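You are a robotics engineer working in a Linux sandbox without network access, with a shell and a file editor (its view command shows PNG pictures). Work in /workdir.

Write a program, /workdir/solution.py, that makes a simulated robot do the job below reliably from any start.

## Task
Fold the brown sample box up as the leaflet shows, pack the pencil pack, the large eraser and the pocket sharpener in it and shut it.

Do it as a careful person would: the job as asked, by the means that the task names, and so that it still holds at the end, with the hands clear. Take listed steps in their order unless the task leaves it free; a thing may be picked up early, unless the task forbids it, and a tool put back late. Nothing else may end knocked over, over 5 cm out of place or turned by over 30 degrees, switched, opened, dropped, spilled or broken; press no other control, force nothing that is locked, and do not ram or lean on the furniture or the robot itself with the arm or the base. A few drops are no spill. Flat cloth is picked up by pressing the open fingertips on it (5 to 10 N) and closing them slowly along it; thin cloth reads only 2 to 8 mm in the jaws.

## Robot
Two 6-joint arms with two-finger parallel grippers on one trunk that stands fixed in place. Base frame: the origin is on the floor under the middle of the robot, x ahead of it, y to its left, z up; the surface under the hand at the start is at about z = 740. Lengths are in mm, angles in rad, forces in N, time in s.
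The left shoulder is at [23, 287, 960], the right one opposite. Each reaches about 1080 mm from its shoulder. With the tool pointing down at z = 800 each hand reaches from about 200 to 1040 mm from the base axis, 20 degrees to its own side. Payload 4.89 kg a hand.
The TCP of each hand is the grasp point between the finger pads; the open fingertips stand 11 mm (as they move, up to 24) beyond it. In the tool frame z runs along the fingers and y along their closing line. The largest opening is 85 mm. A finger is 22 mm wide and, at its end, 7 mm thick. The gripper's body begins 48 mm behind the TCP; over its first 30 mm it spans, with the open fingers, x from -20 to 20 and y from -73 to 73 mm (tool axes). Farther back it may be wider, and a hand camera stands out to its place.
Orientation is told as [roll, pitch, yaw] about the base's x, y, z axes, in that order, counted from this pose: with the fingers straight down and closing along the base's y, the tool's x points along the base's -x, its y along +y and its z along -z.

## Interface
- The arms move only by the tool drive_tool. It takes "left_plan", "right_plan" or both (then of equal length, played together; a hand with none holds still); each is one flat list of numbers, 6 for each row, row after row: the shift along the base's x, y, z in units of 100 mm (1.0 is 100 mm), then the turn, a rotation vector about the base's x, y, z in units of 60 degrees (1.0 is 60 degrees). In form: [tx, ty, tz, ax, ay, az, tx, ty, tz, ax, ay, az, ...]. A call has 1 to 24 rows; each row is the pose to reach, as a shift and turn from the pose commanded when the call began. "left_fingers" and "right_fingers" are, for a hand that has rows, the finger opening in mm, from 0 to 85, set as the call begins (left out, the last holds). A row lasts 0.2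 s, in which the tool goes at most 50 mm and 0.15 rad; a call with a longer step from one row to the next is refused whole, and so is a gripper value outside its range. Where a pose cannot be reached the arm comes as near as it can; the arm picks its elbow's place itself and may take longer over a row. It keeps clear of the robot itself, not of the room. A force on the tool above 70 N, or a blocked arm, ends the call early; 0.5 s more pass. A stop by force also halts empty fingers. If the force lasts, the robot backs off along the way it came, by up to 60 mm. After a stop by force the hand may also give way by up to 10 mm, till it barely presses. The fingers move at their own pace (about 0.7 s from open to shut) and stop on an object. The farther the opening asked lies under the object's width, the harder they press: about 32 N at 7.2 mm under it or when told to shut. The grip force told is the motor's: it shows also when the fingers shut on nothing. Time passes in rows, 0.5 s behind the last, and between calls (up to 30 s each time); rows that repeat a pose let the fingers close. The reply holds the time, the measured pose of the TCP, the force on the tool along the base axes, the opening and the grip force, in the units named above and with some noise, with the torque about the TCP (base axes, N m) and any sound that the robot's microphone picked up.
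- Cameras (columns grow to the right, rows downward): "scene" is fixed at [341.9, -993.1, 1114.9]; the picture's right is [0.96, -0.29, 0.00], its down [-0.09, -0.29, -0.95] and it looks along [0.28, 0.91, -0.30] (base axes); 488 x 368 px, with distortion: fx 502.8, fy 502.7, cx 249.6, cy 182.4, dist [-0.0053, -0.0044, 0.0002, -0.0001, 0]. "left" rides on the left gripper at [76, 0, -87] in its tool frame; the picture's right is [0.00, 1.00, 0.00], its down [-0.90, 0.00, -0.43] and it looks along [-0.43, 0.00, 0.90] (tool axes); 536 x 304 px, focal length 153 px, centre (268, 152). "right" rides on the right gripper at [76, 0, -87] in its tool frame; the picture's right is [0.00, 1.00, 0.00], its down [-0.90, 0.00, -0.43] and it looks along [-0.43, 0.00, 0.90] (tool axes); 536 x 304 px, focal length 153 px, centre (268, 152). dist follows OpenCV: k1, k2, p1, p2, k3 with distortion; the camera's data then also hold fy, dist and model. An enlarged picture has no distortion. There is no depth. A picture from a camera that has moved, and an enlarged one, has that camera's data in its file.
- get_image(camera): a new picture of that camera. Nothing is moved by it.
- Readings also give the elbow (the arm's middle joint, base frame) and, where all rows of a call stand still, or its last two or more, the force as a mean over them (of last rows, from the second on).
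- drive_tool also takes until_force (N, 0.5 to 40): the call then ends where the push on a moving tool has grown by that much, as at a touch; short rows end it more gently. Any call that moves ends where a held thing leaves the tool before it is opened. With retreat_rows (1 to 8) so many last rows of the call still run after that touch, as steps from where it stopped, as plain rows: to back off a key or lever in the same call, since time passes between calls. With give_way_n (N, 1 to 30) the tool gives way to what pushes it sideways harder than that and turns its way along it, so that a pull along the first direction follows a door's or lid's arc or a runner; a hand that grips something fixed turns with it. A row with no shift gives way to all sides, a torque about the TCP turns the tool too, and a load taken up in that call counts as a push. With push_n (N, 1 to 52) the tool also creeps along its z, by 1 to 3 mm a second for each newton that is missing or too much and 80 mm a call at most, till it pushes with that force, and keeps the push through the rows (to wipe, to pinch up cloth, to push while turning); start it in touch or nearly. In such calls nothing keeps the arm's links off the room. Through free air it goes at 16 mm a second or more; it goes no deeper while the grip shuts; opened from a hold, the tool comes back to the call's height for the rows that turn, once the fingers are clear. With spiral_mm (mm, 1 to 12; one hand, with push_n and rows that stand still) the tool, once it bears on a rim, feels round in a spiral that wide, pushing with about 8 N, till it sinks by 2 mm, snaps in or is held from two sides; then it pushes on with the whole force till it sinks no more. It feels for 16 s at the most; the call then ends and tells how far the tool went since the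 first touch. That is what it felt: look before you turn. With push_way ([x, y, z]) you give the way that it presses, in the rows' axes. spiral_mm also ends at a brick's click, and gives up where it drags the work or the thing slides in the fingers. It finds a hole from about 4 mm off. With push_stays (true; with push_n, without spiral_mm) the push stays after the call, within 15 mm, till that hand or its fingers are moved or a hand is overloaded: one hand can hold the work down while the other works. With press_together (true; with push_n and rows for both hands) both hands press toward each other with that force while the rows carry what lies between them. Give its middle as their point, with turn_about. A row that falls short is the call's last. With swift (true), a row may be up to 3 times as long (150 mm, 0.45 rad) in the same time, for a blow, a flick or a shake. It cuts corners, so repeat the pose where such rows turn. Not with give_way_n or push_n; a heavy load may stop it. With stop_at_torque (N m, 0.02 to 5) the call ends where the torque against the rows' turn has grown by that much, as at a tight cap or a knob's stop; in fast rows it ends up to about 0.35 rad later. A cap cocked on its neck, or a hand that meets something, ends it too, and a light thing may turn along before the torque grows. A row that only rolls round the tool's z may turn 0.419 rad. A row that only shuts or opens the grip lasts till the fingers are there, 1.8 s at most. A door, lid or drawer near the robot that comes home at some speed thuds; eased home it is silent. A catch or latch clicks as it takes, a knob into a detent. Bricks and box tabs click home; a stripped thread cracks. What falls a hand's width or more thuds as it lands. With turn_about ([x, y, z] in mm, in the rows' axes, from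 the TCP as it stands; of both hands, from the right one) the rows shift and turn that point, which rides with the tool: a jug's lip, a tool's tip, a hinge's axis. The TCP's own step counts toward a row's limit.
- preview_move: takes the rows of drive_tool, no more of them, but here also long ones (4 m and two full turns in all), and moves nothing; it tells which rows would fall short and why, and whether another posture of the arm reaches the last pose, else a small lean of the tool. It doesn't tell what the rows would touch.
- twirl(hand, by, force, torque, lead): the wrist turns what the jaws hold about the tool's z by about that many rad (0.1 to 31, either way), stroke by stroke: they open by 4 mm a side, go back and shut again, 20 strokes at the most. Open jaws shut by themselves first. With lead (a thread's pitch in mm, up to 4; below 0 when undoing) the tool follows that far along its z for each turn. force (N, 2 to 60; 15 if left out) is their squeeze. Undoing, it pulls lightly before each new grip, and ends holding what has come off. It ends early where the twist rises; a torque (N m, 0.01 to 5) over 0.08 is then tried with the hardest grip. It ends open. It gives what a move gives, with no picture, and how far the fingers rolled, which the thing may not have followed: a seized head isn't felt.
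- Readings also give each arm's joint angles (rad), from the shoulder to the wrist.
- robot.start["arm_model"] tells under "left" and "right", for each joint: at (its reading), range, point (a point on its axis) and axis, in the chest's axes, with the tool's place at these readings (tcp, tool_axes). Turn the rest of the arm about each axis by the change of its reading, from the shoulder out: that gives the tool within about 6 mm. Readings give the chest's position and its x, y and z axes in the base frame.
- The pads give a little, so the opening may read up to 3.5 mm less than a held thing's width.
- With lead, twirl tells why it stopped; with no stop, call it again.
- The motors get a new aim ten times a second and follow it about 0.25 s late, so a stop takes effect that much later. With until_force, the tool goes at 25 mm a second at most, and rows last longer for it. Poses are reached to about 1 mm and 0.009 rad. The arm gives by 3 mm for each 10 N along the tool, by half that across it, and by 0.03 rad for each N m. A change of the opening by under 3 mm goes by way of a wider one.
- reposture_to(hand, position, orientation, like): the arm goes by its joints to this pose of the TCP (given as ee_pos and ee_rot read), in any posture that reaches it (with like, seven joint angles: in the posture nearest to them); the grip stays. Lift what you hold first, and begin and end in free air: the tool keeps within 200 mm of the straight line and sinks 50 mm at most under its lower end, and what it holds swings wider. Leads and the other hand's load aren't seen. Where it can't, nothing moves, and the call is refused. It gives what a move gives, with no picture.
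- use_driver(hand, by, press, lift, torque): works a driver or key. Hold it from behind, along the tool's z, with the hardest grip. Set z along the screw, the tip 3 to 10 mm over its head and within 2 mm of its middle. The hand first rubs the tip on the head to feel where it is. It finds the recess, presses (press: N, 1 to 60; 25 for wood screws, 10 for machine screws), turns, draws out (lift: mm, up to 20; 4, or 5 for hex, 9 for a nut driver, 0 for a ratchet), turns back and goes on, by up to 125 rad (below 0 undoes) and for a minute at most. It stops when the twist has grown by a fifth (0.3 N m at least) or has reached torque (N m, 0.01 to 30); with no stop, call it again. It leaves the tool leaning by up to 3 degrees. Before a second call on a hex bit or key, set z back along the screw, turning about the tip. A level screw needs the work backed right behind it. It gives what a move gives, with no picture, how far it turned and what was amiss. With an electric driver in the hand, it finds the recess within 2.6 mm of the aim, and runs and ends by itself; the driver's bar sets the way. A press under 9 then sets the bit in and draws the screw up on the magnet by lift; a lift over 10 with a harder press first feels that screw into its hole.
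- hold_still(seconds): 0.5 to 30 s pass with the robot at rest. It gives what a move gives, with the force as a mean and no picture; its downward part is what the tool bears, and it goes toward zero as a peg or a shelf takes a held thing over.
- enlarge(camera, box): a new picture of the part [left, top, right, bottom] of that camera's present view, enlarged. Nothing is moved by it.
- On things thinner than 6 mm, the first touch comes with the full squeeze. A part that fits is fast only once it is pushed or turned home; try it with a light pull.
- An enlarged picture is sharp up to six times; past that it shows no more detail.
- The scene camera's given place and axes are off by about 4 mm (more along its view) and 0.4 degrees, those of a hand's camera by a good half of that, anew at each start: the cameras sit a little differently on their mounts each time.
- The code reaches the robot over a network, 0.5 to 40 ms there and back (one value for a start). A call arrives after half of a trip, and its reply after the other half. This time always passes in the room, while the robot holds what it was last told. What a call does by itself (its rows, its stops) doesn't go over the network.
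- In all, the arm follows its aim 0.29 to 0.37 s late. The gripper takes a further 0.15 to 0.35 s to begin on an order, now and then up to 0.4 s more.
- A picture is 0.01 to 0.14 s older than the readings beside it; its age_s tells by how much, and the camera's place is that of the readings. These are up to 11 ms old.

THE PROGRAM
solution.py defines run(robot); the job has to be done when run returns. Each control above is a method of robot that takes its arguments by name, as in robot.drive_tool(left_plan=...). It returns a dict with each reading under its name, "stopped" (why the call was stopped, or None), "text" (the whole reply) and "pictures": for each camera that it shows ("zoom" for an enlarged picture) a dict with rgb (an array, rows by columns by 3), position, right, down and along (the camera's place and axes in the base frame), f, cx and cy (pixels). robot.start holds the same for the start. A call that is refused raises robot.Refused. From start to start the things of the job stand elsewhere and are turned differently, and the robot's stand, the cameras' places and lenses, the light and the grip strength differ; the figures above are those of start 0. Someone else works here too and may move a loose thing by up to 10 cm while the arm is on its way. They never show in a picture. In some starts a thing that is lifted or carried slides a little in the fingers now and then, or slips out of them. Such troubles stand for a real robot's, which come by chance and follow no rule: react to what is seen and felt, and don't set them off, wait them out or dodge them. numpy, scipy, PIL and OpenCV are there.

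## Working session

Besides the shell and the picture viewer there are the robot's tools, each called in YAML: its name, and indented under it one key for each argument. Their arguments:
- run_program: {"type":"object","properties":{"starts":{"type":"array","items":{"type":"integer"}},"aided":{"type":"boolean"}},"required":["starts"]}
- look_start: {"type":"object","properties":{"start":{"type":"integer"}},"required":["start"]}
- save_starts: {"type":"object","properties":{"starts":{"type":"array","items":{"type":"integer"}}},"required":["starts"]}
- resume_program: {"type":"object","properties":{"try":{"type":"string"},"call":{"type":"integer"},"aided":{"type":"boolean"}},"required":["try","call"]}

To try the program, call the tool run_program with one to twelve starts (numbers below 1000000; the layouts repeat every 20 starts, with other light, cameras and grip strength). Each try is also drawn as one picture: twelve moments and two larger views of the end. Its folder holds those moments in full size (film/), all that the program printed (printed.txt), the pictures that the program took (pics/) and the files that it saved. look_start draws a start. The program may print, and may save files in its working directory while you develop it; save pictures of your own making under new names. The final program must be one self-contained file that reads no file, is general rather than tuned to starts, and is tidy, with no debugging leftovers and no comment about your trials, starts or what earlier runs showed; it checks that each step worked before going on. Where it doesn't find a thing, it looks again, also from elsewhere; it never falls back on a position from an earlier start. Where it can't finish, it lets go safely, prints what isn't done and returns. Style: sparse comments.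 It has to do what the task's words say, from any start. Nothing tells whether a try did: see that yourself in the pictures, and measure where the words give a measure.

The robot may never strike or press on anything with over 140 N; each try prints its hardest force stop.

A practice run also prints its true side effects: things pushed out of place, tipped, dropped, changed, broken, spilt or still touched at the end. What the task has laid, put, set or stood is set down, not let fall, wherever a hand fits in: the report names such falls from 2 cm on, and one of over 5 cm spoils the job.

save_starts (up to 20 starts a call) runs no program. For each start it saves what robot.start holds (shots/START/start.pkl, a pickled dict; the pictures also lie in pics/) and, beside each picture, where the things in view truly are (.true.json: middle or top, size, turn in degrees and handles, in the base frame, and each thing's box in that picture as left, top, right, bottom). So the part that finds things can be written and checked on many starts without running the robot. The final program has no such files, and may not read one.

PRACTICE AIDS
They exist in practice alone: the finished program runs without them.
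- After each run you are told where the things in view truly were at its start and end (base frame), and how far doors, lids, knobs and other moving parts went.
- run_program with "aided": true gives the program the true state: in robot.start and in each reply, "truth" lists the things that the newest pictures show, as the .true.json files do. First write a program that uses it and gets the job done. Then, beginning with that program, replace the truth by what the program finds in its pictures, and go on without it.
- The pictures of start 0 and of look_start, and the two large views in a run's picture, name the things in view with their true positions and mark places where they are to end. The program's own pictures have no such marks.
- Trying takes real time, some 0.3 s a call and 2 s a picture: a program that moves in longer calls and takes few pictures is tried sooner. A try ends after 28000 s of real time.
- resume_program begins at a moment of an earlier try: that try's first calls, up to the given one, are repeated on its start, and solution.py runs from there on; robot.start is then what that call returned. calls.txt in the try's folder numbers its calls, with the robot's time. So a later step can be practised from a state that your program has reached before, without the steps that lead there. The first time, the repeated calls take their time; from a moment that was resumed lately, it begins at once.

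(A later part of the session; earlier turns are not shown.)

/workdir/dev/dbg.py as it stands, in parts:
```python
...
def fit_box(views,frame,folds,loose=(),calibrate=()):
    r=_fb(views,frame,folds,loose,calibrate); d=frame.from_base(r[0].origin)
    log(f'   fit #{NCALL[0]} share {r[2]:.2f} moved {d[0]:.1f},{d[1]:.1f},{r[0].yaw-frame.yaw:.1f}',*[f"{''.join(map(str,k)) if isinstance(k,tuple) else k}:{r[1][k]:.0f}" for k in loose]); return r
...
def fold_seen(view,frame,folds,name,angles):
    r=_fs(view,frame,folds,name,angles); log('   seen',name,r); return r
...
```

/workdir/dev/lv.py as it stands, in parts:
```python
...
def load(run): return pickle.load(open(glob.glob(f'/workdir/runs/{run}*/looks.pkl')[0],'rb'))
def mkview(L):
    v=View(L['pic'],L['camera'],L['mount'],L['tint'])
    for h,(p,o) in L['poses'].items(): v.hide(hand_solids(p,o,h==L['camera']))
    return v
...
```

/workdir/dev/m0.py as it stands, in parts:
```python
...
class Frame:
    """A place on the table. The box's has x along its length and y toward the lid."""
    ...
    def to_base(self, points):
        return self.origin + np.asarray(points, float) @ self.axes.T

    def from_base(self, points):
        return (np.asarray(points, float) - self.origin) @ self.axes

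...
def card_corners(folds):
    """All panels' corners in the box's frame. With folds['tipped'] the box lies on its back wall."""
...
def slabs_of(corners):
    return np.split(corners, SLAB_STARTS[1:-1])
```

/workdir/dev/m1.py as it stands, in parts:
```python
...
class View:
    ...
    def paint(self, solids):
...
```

```bash
cd /workdir; cat dev/m5.py dev/dbg.py; cat dev/S
```

```text
    # ------------------------------------------------------------ packing

    def base_at(self, x, y):
        """Height of what a thing lying there rests on: the box's floor, its lid or the table."""
        along, across, _ = self.box.from_base((x, y, TABLE))
        if abs(along) > SIDE_X or not -WALL_Y < across < FLAP_Y:
            return 0.0
        return CARD + max(across - WALL_Y, 0) * np.tan(np.radians(self.folds['back']))

    def spot(self, hand, name, near):
        """The thing as this hand's camera sees it close to where it should be, or None."""
        view = self.picture(hand, near.corners(35))
        return find_block(view, name, near.frame.origin, 0.5 * near.size[0] + 40, self.base_at, tumbled=True)

    def search(self, hand, name):
        """Looks for the thing in the present view, then from the lookouts, then with the other cameras."""
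        for camera, spot in ((hand, None), (hand, 0), (hand, 1), (other(hand), 0), ('scene', None), (hand, 2)):
            if spot is not None:
                self.park(other(camera))
                self.to_lookout(camera, spot)
            block = find_block(self.picture(camera), name, self.box.origin, 850, self.base_at, tumbled=True)
            if camera == other(hand):
                self.park(camera)
            if block:
                return block
        raise Stuck(f'the {name} is not found')

    def choose_grip(self, hand, name, block):
        """(frame with x along the jaws' faces, width, shift along the thing) with the most room around."""
        card = self.card()
        obstacles = [a + (b - a) * share for slab in slabs_of(card)
                     for a, b in zip(slab, np.roll(slab, 1, 0)) for share in np.linspace(0, 1, 12)]
        for neighbour in (thing for key, thing in self.things.items() if thing and key != name):
            corners = neighbour.corners()[1::2][[0, 1, 3, 2]]
            obstacles += [a + (b - a) * share for a, b in zip(corners, np.roll(corners, 1, 0))
                          for share in np.linspace(0, 1, 12)]
        length, width, _ = block.size
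        usual, options = (-20 if hand == LEFT else 20), []
        grips = [(0, width, 0)] + [(0, width, side * min(length / 2 - 14, 20)) for side in (-1, 1)]
        for quarter, span, along in grips + [(90, length, 0)] * (length < 70):
            yaw = usual + wrap(block.frame.yaw + quarter - usual, 180)
            frame = Frame(*block.frame.to_base((along, 0, 0))[:2], yaw)
            x, y, z = (frame.from_base(obstacles) - (block.base + 2) * UP).T
            wide = span / 2 + 7 + np.interp(z, (5, 9, 35, 45, 58, 75), (7, 12, 13, 27, 39, 45))
            room = np.maximum(np.abs(x) - np.interp(z, (35, 75), (11, 18)), np.abs(y) - wide)[z > 2]
            options.append((min(room.min(), 5) - 0.05 * abs(along) - 0.02 * quarter, frame, span))
        return max(options, key=lambda option: option[0])[1:]

    def pick(self, hand, name):
        """Grips the thing and lifts it a little. Returns the thing as it lay and the grip's frame and width."""
        arms, block = self.arms, self.things[name]
        for _ in range(6):
            block = block or self.search(hand, name)
            frame, width = self.choose_grip(hand, name, block)
            arms.lift(hand, 150)
            arms.arrive(hand, frame.tip((0, 0, 190)), frame.tip((0, 0, 135)), fingers=85, wait=1)
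            block = self.spot(hand, name, block)
            if not block:
                continue
            frame, width = self.choose_grip(hand, name, block)
            arms.arrive(hand, frame.tip((0, 0, 125)), fingers=width + 14)
            arms.go(hand, frame.tip((0, 0, block.base + 70)), step=15, wait=1, until_force=6)
            again = self.spot(hand, name, block)
            if again and again.distance(block) > 6:
                block = again
                continue
            low = block.base + 2.5 + tip_reach(width) - 24
            arms.go(hand, frame.tip((0, 0, low)), step=5, until_force=6)
            if frame.tip_of(arms.pose(hand))[2] < low + 6:
                arms.go(hand, fingers=0, wait=5)
                arms.go(hand, frame.tip((0, 0, low + 14)), step=5, wait=1)
                if abs(arms.opening(hand) - width + 1.5) < 5:
                    self.carried[hand] = width
                    return block, frame, width
                arms.go(hand, frame.tip((0, 0, low + 1)), step=5)
                arms.go(hand, fingers=min(width + 14, 85), wait=4)
            arms.go(hand, frame.tip((0, 0, 135)), step=15)
        raise Stuck(f'the {name} cannot be gripped')

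    def set_down(self, hand, frame, height, slack=np.inf):
        """Lowers the carried thing till it touches, and lets it go unless that is too high up."""
        arms = self.arms
        arms.go(hand, frame.tip((0, 0, height - 4)), step=4, until_force=7)
        if frame.tip_of(arms.pose(hand))[2] > height + slack:
            return False
        arms.go(hand, fingers=min(self.carried.pop(hand) + 10, 85), wait=4)
        arms.shift(hand, 40 * UP, step=10)
        return True

    def carry(self, hand, name, goal):
        """Takes the thing to its place in the box. Returns where it should now be and whether it was set down."""
        arms = self.arms
        block, grip, width = self.pick(hand, name)
        offset, turned = grip.from_base(block.frame.origin) * (1, 0, 0), block.frame.yaw - grip.yaw
        usual = -60 if hand == LEFT else 20
        yaw = usual + wrap(self.box.yaw + goal[2] - turned - usual, 180)
        target = Frame(*(self.box.to_base((*goal[:2], 0)) - rot_z(yaw) @ offset)[:2], yaw)
        hang = 2.5 + tip_reach(width) - 24
        high = hang + max(self.card()[:, 2].max() - TABLE + 15 if hand == LEFT else 0, 72)

        for frame in (grip, target):
            if not arms.go(hand, frame.tip((0, 0, high)), step=20, wait=1):
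                arms.rest(1)
            if arms.opening(hand) < width - 7:
                del self.carried[hand]
                return None, False
        if self.set_down(hand, target, hang + CARD, slack=18):
            return Block(*target.to_base(offset)[:2], yaw + turned, block.size, CARD), True
        # It met a wall: back to where it lay, for a fresh look and a fresh grip.
        arms.go(hand, target.tip((0, 0, high + 15)), grip.tip((0, 0, high + 15)), step=20)
        self.set_down(hand, grip, hang + block.base)
        return block, False

    def inside(self, block):
        """Whether it lies on the floor, out of the way of the lid's wings and flap."""
        corners = self.box.from_base(block.corners())
        return np.abs(corners[:, 0]).max() < 106 and -66 < corners[:, 1].min() and corners[:, 1].max() < 76

    def pack(self, name, hand, goal):
        arms = self.arms
        self.park(other(hand))
        for attempt in range(8):
            expected, set_down = self.carry(hand, name, goal)
            arms.lift(hand, 160)
            arms.go(hand, fingers=85, wait=2)
            block = expected and self.spot(hand, name, expected)
            self.look(hand)
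            self.things[name] = block = block or self.search(hand, name)
            if self.inside(block) and (set_down or attempt > 3):
                return
        raise Stuck(f'the {name} is not in its place')

    # ------------------------------------------------------------ shutting

    def shut(self):
        arms = self.arms

        def pusher(y, z, lean):
            return self.box.tip((0, y, z), rot_x(-lean) @ CAMERA_OUT[LEFT], (-HALF_FINGER, 0))

        def tucker(y, z):
            return self.box.tip((0, y, z), CAMERA_OUT[RIGHT], (-HALF_FINGER, 0))

        def under_end(back):
            cos, sin = cos_sin(20)
            return pusher(*(lid_point(back, 0, LID + CARD / 2) - 18 * vec(sin, cos)), 20)

        arms.together({hand: [arms.aim[hand]] for hand in HANDS}, fingers=0, wait=3)
        self.pin(RIGHT, (0, -77.5, 51), 60, 18, slack=4)
        way = [(90, 10, 90, 20), (90, 20, 80, 20), (90, 32, 70, 15), (90, 45, 60, 10), (90, 55, 50, 5), (90, 65, 42, 0)]
        if self.folds['back'] < 30:
            place, axes = under_end(self.folds['back'])
            behind = place + self.box.axes @ vec(0, 20, 0)
            arms.arrive(LEFT, (behind + self.box.axes @ vec(0, 30, 110), axes), (behind, axes))
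            arms.go(LEFT, *map(under_end, np.linspace(self.folds['back'], 70, 6)), step=12)
            way = [(80, 0, 120, 20), (88, 2, 100, 20)] + way
        else:
            arms.arrive(LEFT, pusher(230, 200, 20), pusher(200, 140, 20))
        self.folds.update(back=50, lid=48)
        for back, lid, along, lean in way:
            if not arms.go(LEFT, pusher(*lid_point(back, lid, along), lean), step=8) or arms.load(LEFT) > 25:
                raise Stuck('the lid catches on the box')

        place, axes = arms.aim[RIGHT]
        del arms.holding[RIGHT]
        arms.go(RIGHT, (place + 10 * UP, axes), self.box.tip((0, -125, 65), rot_x(60)), tucker(-125, 80), tucker(-102, 82))
        arms.go(RIGHT, *[tucker(y, z) for y, z in ((-92, 72), (-85, 65), (-77, 60), (-70, 56.5))], step=4)
        for lid, gap in ((69, 0), (73, -1), (76, -2), (79, -2)):
            arms.go(LEFT, pusher(*lid_point(90, lid, 42, gap), 0), step=4)
        arms.go(RIGHT, tucker(-80, 58), tucker(-110, 75), step=5)
        arms.go(LEFT, *[pusher(*lid_point(90, lid, 42, -1.5), 0) for lid in (83, 87)], step=3)

        arms.go(RIGHT, tucker(-63, 80))
        arms.go(RIGHT, tucker(-63, 44), step=4, until_force=12)
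        arms.press(RIGHT, -UP, 30, most=3)
        arms.lift(LEFT, 130)
        arms.rest(4)
        self.unpin(RIGHT)
        self.to_lookout(RIGHT)
        view = self.picture(RIGHT, self.card())
        guesses = ({**self.folds, 'back': back, 'lid': lid, 'flap': flap}
                   for back, lid, flap in ((89, 91, 88), (88, 80, 95), (52, 50, 62)))
        self.folds = max(guesses, key=lambda folds: fit_box([view], self.box, folds, ['back', 'lid'])[2])
        self.look(LEFT)
        if self.folds['back'] + self.folds['lid'] < 177:
            raise Stuck('the lid does not stay shut')

    def let_go(self):
        for hand in list(self.carried):
            place, axes = self.arms.aim[hand]
            self.set_down(hand, Frame(*place[:2], np.degrees(np.arctan2(-axes[0, 1], axes[1, 1]))), 0)
        for hand in sorted(HANDS, key=lambda hand: hand in self.arms.holding):
            self.unpin(hand)
            self.arms.lift(hand, 200)

    def persist(self, step):
        for tries_left in (2, 1, 0):
            try:
                return step()
            except Stuck:
                if not tries_left or not self.things:
                    raise
            self.let_go()
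            for hand in HANDS:
                self.park(hand)
            self.look(RIGHT)


def run(robot):
    job = Job(robot)
    steps = [('finding the box', job.find_box),
             ('folding the sides', job.fold_sides),
             ('folding the ears', job.fold_ears),
             ('folding and locking the front wall', job.fold_front),
             ('folding the back wall', job.fold_back),
             ("folding the lid's wings and flap", job.fold_lid),
             ('packing the pencil pack', lambda: job.pack('pencil pack', RIGHT, (0, 42, 0))),
             ('packing the eraser', lambda: job.pack('eraser', LEFT, (-52, -22, 90))),
             ('packing the sharpener', lambda: job.pack('sharpener', LEFT, (14, -22, 90))),
             ('shutting the lid', job.shut)]
    for number, (_, step) in enumerate(steps):
        try:
            job.persist(step)
        except (Stuck, robot.Refused) as trouble:
            print(f'Stopped: {trouble}. Not done:', '; '.join(name for name, _ in steps[number:]))
            break
    job.let_go()


# ================= development only
import sys, pickle, traceback
LOG=open('log.txt','w'); LOOKS=[]; NCALL=[0]; JOB=[None]; LASTT=[[]]
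def log(*a): print(*a,file=LOG,flush=True)
def fm(v,d=1): return ','.join(f'{x:.{d}f}' for x in v)
def _T(rep): return {t['name'].replace('brown sample box ',''):t for t in rep.get('truth',[]) or []}
def _short(n): return ''.join(w[0] for w in n.split()) if n!='lid' else n
_prev={}
def _angs(rep,full=False):
    T=_T(rep); out=[]; J=JOB[0]; b=T.get('brown sample box')
    if b and J and J.box:
        t=np.arcsin(np.clip((b['centre'][2]-741.4)/81.6,0,1)) if b['tilt']>2 else 0
        c=vec(*b['centre'])-rot_z(b['yaw'])@vec(0,81.6*(1-np.cos(t)),0)
        d=J.box.from_base(c); out.append(f"B{d[0]:+.1f},{d[1]:+.1f},{wrap(b['yaw']-J.box.yaw,180):+.1f}"+(f"/{b['tilt']}" if b['tilt'] else ''))
    for n,t in sorted(T.items()):
        if 'now' in t and (abs(t['now']-_prev.get(n,0))>1.2 or (full and abs(t['now'])>1)):
            out.append(f"{_short(n)}={t['now']:.0f}"); _prev[n]=t['now']
    return ' '.join(out)
def _where():
    f=sys._getframe(2); names=[]
    while f:
        if f.f_code.co_name not in ('go','together','shift','call','__getattr__','<lambda>','run','<module>','take','w','_together','_look','fold_until','step_w') and f.f_code.co_filename==_where.__code__.co_filename: names.append(f'{f.f_code.co_name}:{f.f_lineno}')
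        f=f.f_back
    return '<'.join(names[:2])
class Spy:
    def __init__(s,r): s._r=r; s.start=r.start; s.Refused=r.Refused
    def __getattr__(s,k):
        def call(**a):
            NCALL[0]+=1; rep=getattr(s._r,k)(**a); LASTT[0]=rep; return rep
        return call
_tg=Arms.together
def _together(s,ways,*a,**k):
    r=_tg(s,ways,*a,**k); J=JOB[0]; F=J.box or Frame(0,0,0); L=s.reading
    hs=[h for h in HANDS if h in ways or s.load(h)>3]
    log(f"#{NCALL[0]} t{L['time']:.0f}",_where(),'STOP' if L['stopped'] else '',*[f"{h[0].upper() if h in ways else h[0]}({fm(F.tip_of(s.pose(h)))})F({fm(s.force(h)@F.axes,0)})"+(f"w{s.opening(h):.1f}" if 3<s.opening(h)<84 else '') for h in hs],_angs(L),
        *[l[:170] for l in L['text'].split('\n') if not l.startswith(('left_','right_','time','chest','stopped','left joints','right joints','stops so far'))],(str(L['stopped'])[:50] if L['stopped'] and 'until_force' not in k else ''))
    return r
Arms.together=_together
_pic=Job.picture
def _picture(s,camera,points=None):
    v=_pic(s,camera,points); rep=LASTT[0]
    LOOKS.append(dict(call=NCALL[0],where=_where(),camera=camera,pic=dict(rep['pictures']['zoom']),mount=v.mount,tint=v.tint,folds=dict(s.folds),box=s.box and (s.box.x,s.box.y,s.box.yaw),truth=rep.get('truth'),
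        poses={h:(s.arms.pose(h),s.arms.opening(h)) for h in HANDS}))
    return v
Job.picture=_picture
_fb=fit_box
def fit_box(views,frame,folds,loose=(),calibrate=()):
    r=_fb(views,frame,folds,loose,calibrate); d=frame.from_base(r[0].origin)
    log(f'   fit #{NCALL[0]} share {r[2]:.2f} moved {d[0]:.1f},{d[1]:.1f},{r[0].yaw-frame.yaw:.1f}',*[f"{''.join(map(str,k)) if isinstance(k,tuple) else k}:{r[1][k]:.0f}" for k in loose]); return r
_lk=Job.look
def _look(s,hand):
    v=_lk(s,hand); log('   look',hand,_angs(LASTT[0],True)); return v
Job.look=_look
_fs=fold_seen
def fold_seen(view,frame,folds,name,angles):
    r=_fs(view,frame,folds,name,angles); log('   seen',name,r); return r
_fk=find_block
def find_block(view,name,*a,**k):
    b=_fk(view,name,*a,**k); t=[t for n,t in _T(LASTT[0]).items() if n.endswith(name)]
    log('   block',name,view.camera,b and (fm(JOB[0].box.from_base(b.frame.origin)[:2]),round(b.frame.yaw),b.size,round(b.base)),('err '+fm(b.frame.from_base(t[0]['centre']))+f" {wrap(t[0]['yaw']-b.frame.yaw,180):.0f}") if t and b else (t and t[0]['centre'])); return b
def _state(J):
    bl=lambda b: b and (b.frame.x,b.frame.y,b.frame.yaw,b.size,b.base)
    return dict(box=J.box and (J.box.x,J.box.y,J.box.yaw),folds=J.folds,mounts=J.mounts,tints=J.tints,things={k:bl(b) for k,b in J.things.items()},aim=J.arms.aim,
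        lens={k:{n:(x if n!='rgb' else x.shape) for n,x in p.items()} for k,p in START[0]['pictures'].items()},first=J.first_poses,firm=J.firm,done=J.done,holding=J.arms.holding,model=START[0]['arm_model'],call=NCALL[0])
LASTS=[0]; RETRY=['']; START=[None]; STEPN=[0]; DEPTH=[0]
def _stepwrap(name):
    f=getattr(Job,name)
    def step_w(s,*a,**k):
        if DEPTH[0]: return f(s,*a,**k)
        if LASTS[0]!=(name,a): STEPN[0]+=1; RETRY[0]=''
        else: RETRY[0]+='r'
        LASTS[0]=(name,a)
        if STEPN[0]<FROM: return
        if STEPN[0]>UPTO: s.things={}; raise Stuck('dev stop')
        pickle.dump(_state(s),open(f'state{STEPN[0]}{RETRY[0]}.pkl','wb')); log(f'=== step {STEPN[0]} {name} {a[:1]} call {NCALL[0]}')
        DEPTH[0]+=1
        try: return f(s,*a,**k)
        except Exception as e:
            log('FAIL',repr(e)); isinstance(e,Stuck) or log(traceback.format_exc()[-700:]); raise
        finally: DEPTH[0]-=1; pickle.dump(LOOKS,open('looks.pkl','wb'))
    setattr(Job,name,step_w)
for _n in ('find_box','fold_sides','fold_ears','fold_front','fold_back','fold_lid','pack','shut'): _stepwrap(_n)
_init=Job.__init__
def _jinit(s,robot):
    JOB[0]=s; s.box=None
    if STATE:
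        S=pickle.loads(STATE); robot.start=dict(robot.start,arm_model=S['model'],pictures={k:dict(p,rgb=np.zeros(p['rgb'],np.uint8)) for k,p in S['lens'].items()})
    START[0]=robot.start; _init(s,robot)
    if STATE:
        s.box=Frame(*S['box']); s.folds=S['folds']; s.mounts=S['mounts']; s.tints=S['tints']; s.arms.aim=S['aim']; s.first_poses=S['first']; s.firm=S['firm']; s.done=S.get('done',set()); s.arms.holding=S.get('holding',{}); NCALL[0]=S['call']
        s.things={k:b and Block(*b) for k,b in S['things'].items()}
Job.__init__=_jinit
_run=run
def run(robot):
    _run(Spy(robot)); log('END',_angs(LASTT[0],True))
#!/bin/bash
# summary of a run: S 046
for d in /workdir/runs/$1*; do echo "## $(basename $d) $(grep -c . $d/log.txt) lines; $(grep -E '^FAIL' $d/log.txt | cut -c1-100)"; grep -E '^END' $d/log.txt | cut -c1-150
python3 - $d/log.txt <<'P'
import sys,re
step='';M={};N={}
for l in open(sys.argv[1]):
    if l.startswith('==='): step=l.split()[2]
    if l.startswith('#'):
        N[step]=N.get(step,0)+1
        for m in re.finditer(r'F\(([-\d]+),([-\d]+),([-\d]+)\)',l): M[step]=max(M.get(step,0),sum(int(x)**2 for x in m.groups())**.5)
print('  calls/maxF',' '.join(f'{k}:{N[k]}/{M.get(k,0):.0f}' for k in N))
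P
done
```

```bash
cd /workdir; cat dev/ed.py dev/lv.py; tail -25 runs/048_start3/log.txt | cut -c1-220
```

```text
def sub(f,*pairs):
    f='/workdir/dev/'+f; s=open(f).read()
    for a,b in pairs:
        assert s.count(a)==1,(f,a,s.count(a)); s=s.replace(a,b)
    open(f,'w').write(s)
def between(f,a,b,new):
    f='/workdir/dev/'+f; s=open(f).read(); i=s.index(a); j=s.index(b,i) if b else len(s); open(f,'w').write(s[:i]+new+s[j:])
"""lv.py run call1 call2 ... : looks with colour masks"""
import sys,glob,pickle
exec(''.join(open(f'/workdir/dev/m{i}.py').read() for i in range(6)))
def load(run): return pickle.load(open(glob.glob(f'/workdir/runs/{run}*/looks.pkl')[0],'rb'))
def mkview(L):
    v=View(L['pic'],L['camera'],L['mount'],L['tint'])
    for h,(p,o) in L['poses'].items(): v.hide(hand_solids(p,o,h==L['camera']))
    return v
if __name__=='__main__':
    LL={L['call']:L for L in load(sys.argv[1])}; rows=[]
    for c in sys.argv[2:]:
        L=LL[int(c)]; v=mkview(L); im=np.array(L['pic']['rgb'],np.uint8); m=colour_masks(v); o=np.zeros_like(im)
        o[v.card]=(130,90,40); o[m['red']]=(255,0,0); o[m['green']]=(0,255,0); o[m['blue']]=(0,80,255); o[~v.clear]=o[~v.clear]//2+50
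        r=np.hstack([im,o]); s=1000/r.shape[1]; r=cv2.resize(r,None,fx=s,fy=s,interpolation=cv2.INTER_AREA); cv2.putText(r,c,(5,20),0,0.6,(255,255,0),2); rows.append(r)
    cv2.imwrite('/workdir/view/v.png',np.vstack(rows)[...,::-1])
#347 t643 shut:1143<persist:1175  l(0.7,55.2,70.0)F(-1,2,4) R(-1.1,-81.0,56.4)F(-0,-3,-2) B+0.2,-0.3,-0.1 lf=97 
#348 t644 shut:1145<persist:1175  L(0.6,54.3,68.5)F(1,5,11) r(-1.2,-81.4,55.5)F(-1,-4,0) B+0.2,-0.3,-0.1 lid=64 lf=98 
#349 t645 shut:1145<persist:1175  L(1.0,52.7,64.1)F(-2,2,8) r(-1.1,-81.3,55.7)F(0,-4,1) B+0.2,-0.3,-0.1 lid=70 lf=102 
#350 t646 shut:1145<persist:1175  L(1.6,51.4,60.3)F(-4,4,9) r(-1.1,-81.5,55.7)F(-0,-4,1) B+0.2,-0.3,-0.1 lid=76 
#351 t646 shut:1145<persist:1175  L(1.6,51.2,59.9)F(-1,4,9) r(-1.1,-81.5,55.6)F(-0,-4,0) B+0.2,-0.3,-0.1 
#352 t649 shut:1146<persist:1175  l(1.8,51.5,57.9)F(-1,2,6) R(-1.5,-121.9,75.9)F(-0,-0,-0) B+1.3,-1.2,-0.1 lid=80 lf=96 
#353 t650 shut:1147<persist:1175  L(1.7,50.1,51.1)F(2,2,5) B+1.3,-1.2,-0.1 lid=89 lf=91 
#354 t651 shut:1149<persist:1175  l(1.6,50.0,51.0)F(2,1,6) R(-0.5,-73.9,81.2)F(-0,0,-0) B+0.3,-1.2,-0.1 
#355 t654 shut:1150<persist:1175 STOP R(-0.4,-72.9,51.9)F(0,-0,1) B+0.3,-1.2,-0.1 lf=89 
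#356 t655 press:545<shut:1151  R(-0.4,-72.8,51.6)F(-1,-0,6) B+0.3,-1.2,-0.1 
#357 t656 press:545<shut:1151  R(-0.4,-72.5,51.4)F(-2,-1,13) B+0.3,-1.2,-0.1 
#358 t657 press:545<shut:1151  R(-0.4,-72.0,51.1)F(-0,-1,19) B+0.3,-1.2,-0.1 lid=90 wt=82 
#359 t658 press:545<shut:1151  R(-0.5,-72.0,50.8)F(-0,-0,26) B+0.3,-1.2,-0.1 iw=97 lf=88 wt=83 
#360 t660 lift:563<shut:1152  L(1.5,50.3,108.0)F(-0,-0,-0) r(-0.5,-71.9,50.7)F(-1,-1,25) B+0.3,-1.2,-0.1 
#362 t666 lift:563<unpin:733  R(-0.5,-75.4,106.7)F(-0,-0,0) B+0.3,-1.2,-0.1 bw=88 
#363 t669 to_lookout:650<shut:1155  R(0.1,-131.4,269.0)F(-0,0,-0) B+0.3,-1.2,-0.1 
   fit #364 share 0.98 moved 0.4,-1.3,-0.0 back:89 lid:90
   fit #364 share 0.99 moved 0.4,-1.4,-0.0 back:89 lid:88
   fit #364 share 0.80 moved 0.4,-1.4,-0.0 back:52 lid:50
#365 t673 to_lookout:650<look:656  L(0.1,239.6,270.4)F(0,-0,1) B+0.3,-1.2,-0.1 
   fit #366 share 0.53 moved 0.0,-8.9,1.0 back:80 wing1:92 wing-1:93 flap:95 lid:80
   fit #367 share 0.81 moved 0.4,7.2,-1.2 back:95 wing1:93 wing-1:93 flap:95 lid:83
   fit #367 share 0.39 moved 4.0,-17.9,-2.1 back:97 wing1:92 wing-1:93 flap:95 lid:79
   look left B-0.0,+0.5,+0.1 bw=88 fw=90 iw=96 lfe=90 llw=92 ls=89 lid=91 lf=88 rfe=90 rlw=92 wt=84
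END B-0.0,+0.5,+0.1 bw=88 fw=90 iw=96 lfe=90 llw=92 ls=89 lid=91 lf=88 rfe=90 rlw=92 wt=84
```

```bash
cd /workdir; ls start0 start0/pics; cat dev/t7.py; ls runs | tail -30
```

```text
start0:
pics

start0/pics:
000_left.json
000_left.png
000_right.json
000_right.png
000_scene.json
000_scene.png
"""items in all saved looks: found / missed / false"""
import sys; sys.path.insert(0,'/workdir/dev')
from lv import *
from multiprocessing import Pool
def one(f):
    out=[]
    for L in pickle.load(open(f,'rb')):
        if L['tint'] is None or not L['truth']: continue
        v=mkview(L); J=Job.__new__(Job); J.box=Frame(*L['box']); J.folds={'back':0,**L['folds']}
        for n in THINGS:
            t=[t for t in L['truth'] if t['name'].endswith(n)]
            b=find_block(v,n,J.box.origin,850,J.base_at,True)
            if t:
                t=t[0]; tb=Block(*t['centre'][:2],t['yaw'],THINGS[n][1],t['centre'][2]-740-THINGS[n][1][2]/2)
                px=v.project(tb.corners())[0]; vis=(v.paint([tb.corners()])&v.clear).sum()/cv2.contourArea(cv2.convexHull(px.astype(np.float32)))
                if tb.base>8: continue
                if b is None: out.append((f[14:24],L['call'],L['where'][:8],n,'miss' if vis>0.75 else 'hid',round(vis,2)))
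                else:
                    e=b.distance(tb); out.append((f[14:24],L['call'],L['where'][:8],n,'ok' if e<6 and b.size==tb.size else 'off' if e<25 else 'FALSE',round(e,1),round(wrap(b.frame.yaw-t['yaw'],180)),b.size==tb.size,round(vis,2)))
            elif b: out.append((f[14:24],L['call'],L['where'][:8],n,'nottruth',np.round(b.frame.origin[:2]).tolist()))
    return out
if __name__=='__main__':
    R=sum(Pool(4).map(one,sorted(sum((glob.glob(f'/workdir/runs/{p}*/looks.pkl') for p in sys.argv[1:]),[]))),[])
    from collections import Counter
    print(Counter((r[3],r[4]) for r in R))
    for r in [r for r in R if r[4] not in('ok','hid')][:30]: print(*r)
039_start7
039_start8
039_start9
040_start4
040_start5
040_start6
040_start7
041_start7
042_start0
043_start4
043_start5
043_start6
043_start7
044_start5
045_start5
046_start0
046_start4
046_start6
046_start7
047_start20
047_start24
047_start26
047_start27
048_start15
048_start2
048_start3
048_start9
049_start3
050_start3
051_start3
```

```bash
cd /workdir; ls runs/048_start3 runs/048_start3/film; python3 dev/lv.py 048_start3 364 366; ls view | head -50
```

```text
runs/048_start3:
calls.txt
film
film.png
log.txt
looks.pkl
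pics
printed.txt
solution.py
state1.pkl
state10.pkl
state2.pkl
state3.pkl
state4.pkl
state5.pkl
state6.pkl
state7.pkl
state8.pkl
state9.pkl

runs/048_start3/film:
00_0s.png
01_24s.png
02_63s.png
03_88s.png
04_119s.png
05_154s.png
06_216s.png
07_270s.png
08_336s.png
09_418s.png
10_587s.png
11_673s.png
leaf.png
scenes0.png
scenes1.png
top.png
v.png
```

View /workdir/view/v.png

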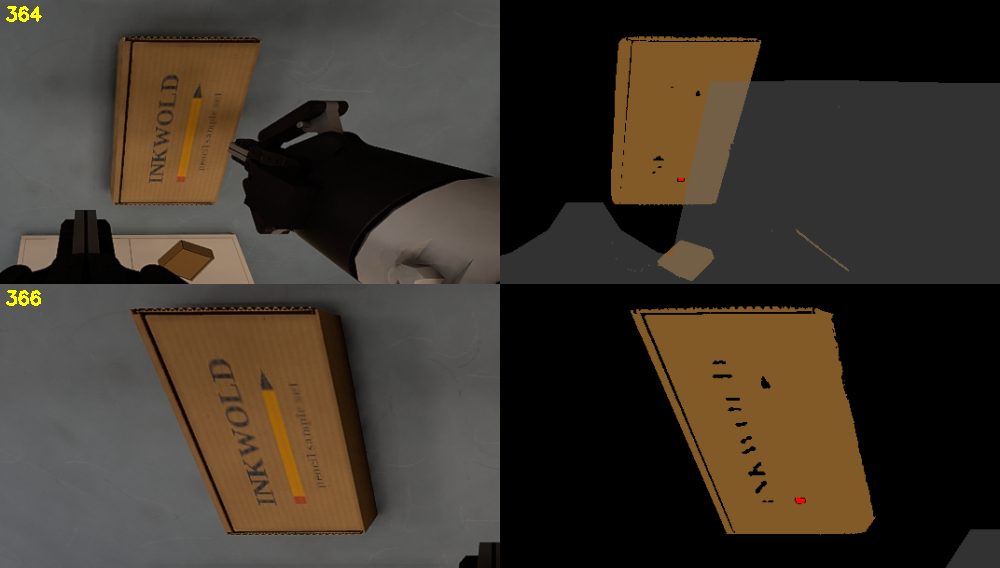

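```bash
cd /workdir; cat > dev/t8.py <<'E'
import sys; sys.path.insert(0,'/workdir/dev')
from lv import *
for f in sorted(glob.glob('/workdir/runs/04[578]*/looks.pkl')):
    LL=pickle.load(open(f,'rb'))
    idx=[i for i,L in enumerate(LL) if L['where'].startswith('shut')]
    if not idx: continue
    i=idx[0]; box=Frame(*LL[i]['box']); folds={**LL[i]['folds'],'back':89,'lid':91,'flap':88}
    for L in LL[i:i+2]:
        v=mkview(L)
        b,_,s=fit_box([v],box,folds); d=box.from_base(b.origin)
        wrong=[int(((v.paint(slabs_of(b.to_base(card_corners({**folds,'lid':a}))))!=v.card)&v.clear).sum()) for a in (91,88,85,80,75,65,50)]
        print(f[14:25],L['camera'],round(s,2),np.round(d[:2],1),round(b.yaw-box.yaw,1),fold_seen(v,b,folds,'lid',range(70,93,3)),wrong)
        box=b
E
python3 dev/t8.py
```

```text
048_start15 right 0.99 [ 1.1 -0.9] 0.0 [88, 91] [872, 872, 946, 1143, 1365, 1886, 2544]
048_start15 left 0.61 [-0.2  1.1] -0.0 [85, 88, 91] [5263, 5263, 6404, 10035, 13758, 21271, 30691]
048_start2/ right 0.88 [ 0.9 -1. ] 0.4 [88, 91] [2364, 2364, 2439, 2642, 2854, 3338, 3964]
048_start2/ left 0.6 [-0.4  0.8] -0.5 [85, 88, 91] [4102, 4102, 5184, 8691, 12302, 19631, 28474]
048_start3/ right 0.99 [ 0.4 -1.4] 0.0 [85, 88, 91] [886, 886, 933, 1130, 1344, 1827, 2470]
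048_start3/ left 0.6 [-0.2  0.4] -0.1 [85, 88, 91] [4521, 4521, 5702, 9406, 13133, 20823, 30314]
048_start9/ right 0.99 [ 2.  -1.6] 0.0 [88, 91] [688, 688, 765, 964, 1169, 1636, 2237]
048_start9/ left 0.62 [-0.7  0.6] -0.2 [85, 88, 91] [4518, 4518, 5612, 9161, 12738, 19926, 28723]
```

```bash
cd /workdir; grep -h -E "raise_edge" runs/048_start3/log.txt | cut -c1-170 | sed -n 1,100p
```

```text
#16 t24 arrive:529<raise_edge:747  L(159.5,13.7,29.6)F(-0,0,1) r(0.0,-16.7,4.1)F(-4,-4,34) B+0.1,-0.2,+0.1 
#17 t26 raise_edge:748<fold_panel:776  L(177.3,16.2,7.8)F(-1,0,0) r(0.0,-16.7,4.1)F(-4,-3,35) B+0.1,-0.2,+0.1 
#18 t27 raise_edge:749<fold_panel:776  L(178.0,16.0,-0.2)F(0,1,1) r(0.0,-16.7,4.1)F(-4,-4,34) B+0.1,-0.2,+0.1 
#19 t28 raise_edge:755<fold_panel:776  L(173.2,16.3,0.0)F(3,1,2) r(0.0,-16.7,4.1)F(-3,-3,35) B+0.1,-0.2,+0.1 
#20 t30 press:545<raise_edge:756  L(173.1,16.3,0.1)F(7,3,2) r(0.0,-16.7,4.1)F(-4,-5,35) B+0.1,-0.2,+0.1 
#21 t30 press:545<raise_edge:756  L(173.2,16.3,0.1)F(12,3,2) r(-0.0,-16.7,4.1)F(-5,-3,35) B+0.1,-0.2,+0.1 
#22 t32 press:545<raise_edge:756  L(173.0,16.3,0.2)F(16,4,1) r(-0.0,-16.6,4.1)F(-4,-4,35) B+0.1,-0.2,+0.1 
#23 t34 raise_edge:762<fold_panel:776  L(151.7,16.2,40.4)F(11,3,8) r(-0.3,-16.6,4.1)F(-4,-4,34) B-0.0,-0.2,+0.1 rs=57 
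#24 t36 raise_edge:764<fold_panel:776  L(171.9,15.4,4.0)F(0,-0,0) r(-0.3,-16.6,4.1)F(-5,-4,36) B-0.0,-0.2,+0.1 rs=25 
#32 t56 arrive:529<raise_edge:747  L(-162.9,14.9,26.1)F(0,-0,-0) r(0.4,-16.4,4.1)F(-4,-3,35) B+0.6,-0.3,+0.1 
#33 t57 raise_edge:748<fold_panel:776  L(-175.1,14.2,7.9)F(-0,-0,-0) r(0.4,-16.4,4.1)F(-3,-4,34) B+0.6,-0.3,+0.1 
#34 t59 raise_edge:749<fold_panel:776  L(-175.4,15.0,0.4)F(-0,0,-1) r(0.5,-16.4,4.1)F(-4,-4,35) B+0.6,-0.3,+0.1 
#35 t60 raise_edge:754<fold_panel:776  L(-175.4,15.0,0.5)F(-0,-0,0) r(0.5,-16.4,4.1)F(-3,-3,35) B+0.6,-0.3,+0.1 
#36 t61 raise_edge:754<fold_panel:776  L(-175.7,14.6,-0.1)F(0,0,0) r(0.5,-16.4,4.1)F(-4,-3,35) B+0.6,-0.3,+0.1 
#37 t62 raise_edge:755<fold_panel:776  L(-171.9,15.4,-0.1)F(-6,0,4) r(0.5,-16.3,4.1)F(-3,-3,35) B+0.6,-0.3,+0.1 
#38 t63 press:545<raise_edge:756  L(-171.9,15.4,0.0)F(-13,2,6) r(0.5,-16.3,4.1)F(-2,-4,34) B+0.6,-0.3,+0.1 
#39 t66 raise_edge:762<fold_panel:776  L(-150.2,14.7,35.0)F(-1,0,0) r(-0.0,-16.3,3.9)F(-1,-2,34) B+0.7,-0.2,+0.1 ls=4 
#40 t66 raise_edge:766<fold_panel:776  L(-153.6,14.7,43.6)F(0,0,1) r(-0.0,-16.3,3.9)F(-2,-3,35) B+0.7,-0.2,+0.1 
#43 t73 arrive:529<raise_edge:747  L(-166.6,11.4,27.6)F(0,0,0) r(0.1,-16.7,3.9)F(-3,-2,35) B+0.8,-0.7,+0.3 
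#44 t74 arrive:529<raise_edge:747  L(-161.8,16.1,30.3)F(-0,-0,0) r(0.1,-16.7,3.9)F(-2,-1,34) B+0.8,-0.7,+0.3 
#45 t76 raise_edge:748<fold_panel:776  L(-177.7,18.1,6.7)F(-0,1,0) r(0.1,-16.6,3.9)F(-1,-2,34) B+0.8,-0.7,+0.3 
#47 t78 press:545<raise_edge:749  R(0.6,-16.4,4.2)F(-2,-1,15) B+0.8,+0.3,+0.3 
#48 t79 press:545<raise_edge:749  R(0.6,-16.4,4.2)F(-4,-2,28) B+0.8,+0.3,+0.3 
#49 t80 press:545<raise_edge:749  R(0.7,-16.5,4.2)F(-4,1,31) B+0.8,+0.3,+0.3 
#49 t80 raise_edge:749<fold_panel:776  L(-176.3,16.4,0.0)F(1,1,2) r(0.7,-16.5,4.2)F(-4,1,31) B+0.8,+0.3,+0.3 
#50 t82 raise_edge:755<fold_panel:776  L(-172.1,17.1,0.2)F(-0,-0,1) r(0.6,-16.5,4.2)F(-4,1,32) B+0.8,+0.3,+0.3 
#51 t83 press:545<raise_edge:756  L(-171.8,17.3,-0.1)F(-10,1,3) r(0.7,-16.4,4.2)F(-3,2,31) B+0.8,+0.3,+0.3 
#52 t84 press:545<raise_edge:756  L(-171.6,17.3,-0.1)F(-12,1,4) r(0.9,-16.5,4.2)F(-2,1,32) B+1.8,+0.3,+0.3 
#53 t85 press:545<raise_edge:756  L(-170.8,17.3,0.0)F(-14,1,5) r(1.6,-16.6,4.3)F(-1,0,31) B+1.8,-0.7,+0.3 
#54 t86 press:545<raise_edge:756  L(-170.2,17.4,0.0)F(-15,-0,5) r(2.1,-16.7,4.3)F(1,1,31) B+2.8,-0.6,+0.3 
#55 t88 raise_edge:762<fold_panel:776  L(-151.1,17.3,37.1)F(-6,0,2) r(0.2,-16.7,4.3)F(3,0,30) B+0.2,-0.6,+0.3 ls=58 
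#56 t90 raise_edge:764<fold_panel:776  L(-175.4,15.5,3.1)F(0,-1,0) r(0.2,-16.7,4.3)F(1,1,32) B+0.2,-0.6,+0.3 ls=26 
#111 t214 arrive:529<raise_edge:747  l(-24.0,-136.9,6.5)F(-5,-2,34) R(-22.4,-178.9,31.8)F(0,-0,-0) B+0.5,+0.9,+0.5 
#112 t215 arrive:529<raise_edge:747  l(-24.0,-136.9,6.5)F(-5,-2,34) R(-23.9,-180.6,30.2)F(0,0,-0) B+0.5,+0.9,+0.5 
#113 t216 raise_edge:748<fold_front:862  l(-24.1,-136.9,6.5)F(-5,-0,34) R(-24.9,-195.5,6.9)F(0,-0,-1) B+0.5,+0.9,+0.5 
#114 t218 raise_edge:749<fold_front:862  l(-23.9,-136.9,6.5)F(-5,0,33) R(-25.2,-196.7,0.0)F(-0,-2,5) B+0.5,+0.9,+0.5 
#115 t219 raise_edge:755<fold_front:862  l(-23.9,-136.8,6.5)F(-4,-0,33) R(-25.3,-192.4,-0.1)F(-1,-5,5) B+0.5,+0.9,+0.5 
#116 t220 press:545<raise_edge:756  l(-23.9,-136.8,6.5)F(-4,-0,33) R(-25.3,-192.4,-0.1)F(-1,-10,6) B+0.5,+0.9,+0.5 
#117 t221 press:545<raise_edge:756  l(-23.9,-136.8,6.6)F(-5,1,34) R(-25.3,-192.4,0.0)F(-1,-15,9) B+0.5,+0.9,+0.5 
#118 t226 raise_edge:762<fold_front:862  l(-23.6,-135.6,6.5)F(-3,5,32) R(-25.4,-173.5,36.0)F(2,-15,10) B+0.5,+1.9,-0.5 iw=44 wt=10 
#119 t227 raise_edge:764<fold_front:862  l(-23.5,-135.7,6.5)F(-4,4,34) R(-27.0,-192.5,2.2)F(0,0,1) B+0.5,+1.9,-0.5 iw=19 wt=2 
#218 t388 arrive:529<raise_edge:747  L(151.8,208.4,31.7)F(0,-0,0) r(-0.1,192.1,4.7)F(-4,-2,33) B+0.4,-0.1,-0.3/11 
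#219 t390 raise_edge:748<fold_panel:776  L(163.5,210.1,7.0)F(-0,-0,-0) r(-0.1,192.1,4.7)F(-4,-1,32) B+0.4,-0.1,-0.3/11 
#220 t391 raise_edge:749<fold_panel:776  L(162.8,210.6,-0.1)F(-0,-2,2) r(-0.1,192.1,4.7)F(-3,-1,33) B+0.4,-0.1,-0.3/11 
#221 t392 raise_edge:755<fold_panel:776  L(160.3,210.5,-0.1)F(8,-0,1) r(-0.0,192.1,4.7)F(-4,-1,32) B+0.4,-0.1,-0.3/11 
#222 t394 press:545<raise_edge:756  L(160.2,210.7,0.5)F(14,-1,-0) r(-0.0,192.1,4.7)F(-3,-1,33) B+0.4,-0.1,-0.3/11 
#223 t396 raise_edge:762<fold_panel:776  L(144.3,210.5,32.6)F(11,-1,6) r(-0.2,192.1,4.7)F(-4,-2,32) B+0.3,-0.1,-0.3/12 rlw=54 
#224 t397 raise_edge:764<fold_panel:776  L(160.5,209.0,3.5)F(-1,0,0) r(-0.1,192.1,4.7)F(-4,-1,33) B+0.3,-0.1,-0.3/12 rlw=24 
#232 t418 arrive:529<raise_edge:747  L(-151.9,211.4,31.4)F(-1,0,-0) r(0.6,191.8,4.7)F(-4,-1,34) B+0.8,-0.5,-0.4/12 
#233 t419 raise_edge:748<fold_panel:776  L(-162.6,211.0,6.4)F(-0,1,-0) r(0.6,191.8,4.7)F(-3,-2,32) B+0.8,-0.5,-0.4/12 
#235 t421 press:545<raise_edge:749 STOP R(0.2,192.2,5.6)F(-3,-1,2) B+1.8,-0.6,-0.4/12 stopped in row 1 (left hand): the force on the too
#236 t422 press:545<raise_edge:749  R(1.0,192.4,5.0)F(-2,-2,9) B+1.8,-0.6,-0.4/12 
#237 t424 press:545<raise_edge:749  R(1.0,192.3,4.9)F(-4,1,18) B+1.8,-0.6,-0.4/12 
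#238 t424 press:545<raise_edge:749  R(1.1,192.3,4.9)F(-3,-1,27) B+1.8,-0.6,-0.4/12 
#239 t426 press:545<raise_edge:749  R(1.1,192.3,4.9)F(0,-1,32) B+1.8,-0.6,-0.4/12 
#239 t426 raise_edge:749<fold_panel:776  L(-163.1,210.6,0.3)F(0,0,-0) r(1.1,192.3,4.9)F(0,-1,32) B+1.8,-0.6,-0.4/12 
#240 t427 raise_edge:755<fold_panel:776  L(-158.7,210.4,0.2)F(1,-0,1) r(1.1,192.3,4.9)F(-1,1,31) B+1.8,-0.6,-0.4/12 
#241 t428 press:545<raise_edge:756  L(-158.5,210.3,0.2)F(-9,0,3) r(1.1,192.3,4.9)F(-1,0,31) B+1.8,-0.6,-0.4/12 
#242 t429 press:545<raise_edge:756  L(-158.4,210.4,0.2)F(-11,2,3) r(1.1,192.3,4.9)F(0,0,31) B+1.8,-0.6,-0.4/12 
#243 t430 press:545<raise_edge:756  L(-158.4,210.3,0.3)F(-15,1,4) r(1.1,192.3,4.9)F(0,0,31) B+1.8,-0.6,-0.4/12 
#244 t433 raise_edge:762<fold_panel:776  L(-143.0,210.4,33.5)F(-12,-3,10) r(-0.5,192.3,4.8)F(2,1,31) B+0.2,-0.6,-0.4/12 llw=56 
#245 t434 raise_edge:764<fold_panel:776  L(-162.7,209.2,3.8)F(-0,0,-0) r(-0.4,192.3,4.8)F(-0,-0,32) B+0.2,-0.6,-0.4/12 llw=24 
#252 t452 arrive:529<raise_edge:747  L(-2.1,322.0,27.3)F(0,0,-0) r(-0.9,192.2,4.8)F(-1,-0,32) B+0.0,-0.7,-0.3/12 
#253 t455 raise_edge:748<fold_panel:776  L(0.1,335.9,6.1)F(0,-0,0) r(-0.9,192.2,4.9)F(1,-0,31) B+0.0,-0.7,-0.3/12 
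#254 t456 raise_edge:749<fold_panel:776  L(0.6,336.0,-0.3)F(-1,0,4) r(-0.9,192.2,4.8)F(0,-0,32) B+0.0,-0.7,-0.3/12 
#255 t458 raise_edge:755<fold_panel:776  L(1.6,333.2,-0.1)F(-2,5,4) r(-0.9,192.2,4.9)F(0,-1,31) B+0.0,-0.7,-0.3/12 
#256 t459 press:545<raise_edge:756  L(1.6,333.1,0.0)F(-2,11,1) r(-0.9,192.2,4.9)F(0,-1,30) B+0.0,-0.7,-0.3/12 
#257 t460 press:545<raise_edge:756  L(1.5,333.0,0.1)F(-0,13,-0) r(-0.9,192.2,4.9)F(1,-0,32) B+0.0,-0.7,-0.3/12 
#258 t461 press:545<raise_edge:756  L(1.5,333.0,0.1)F(-0,16,2) r(-0.9,192.1,4.9)F(-0,-1,31) B+0.0,-0.7,-0.3/12 
#259 t463 raise_edge:762<fold_panel:776  L(1.4,315.6,33.7)F(-2,12,11) r(-1.0,192.0,4.9)F(1,-1,31) B+0.0,-0.6,-0.3/12 lf=57 
#260 t465 raise_edge:764<fold_panel:776  L(0.9,334.0,3.6)F(1,0,0) r(-1.0,192.0,4.9)F(1,-1,31) B+0.0,-0.6,-0.3/12 lf=25 
```

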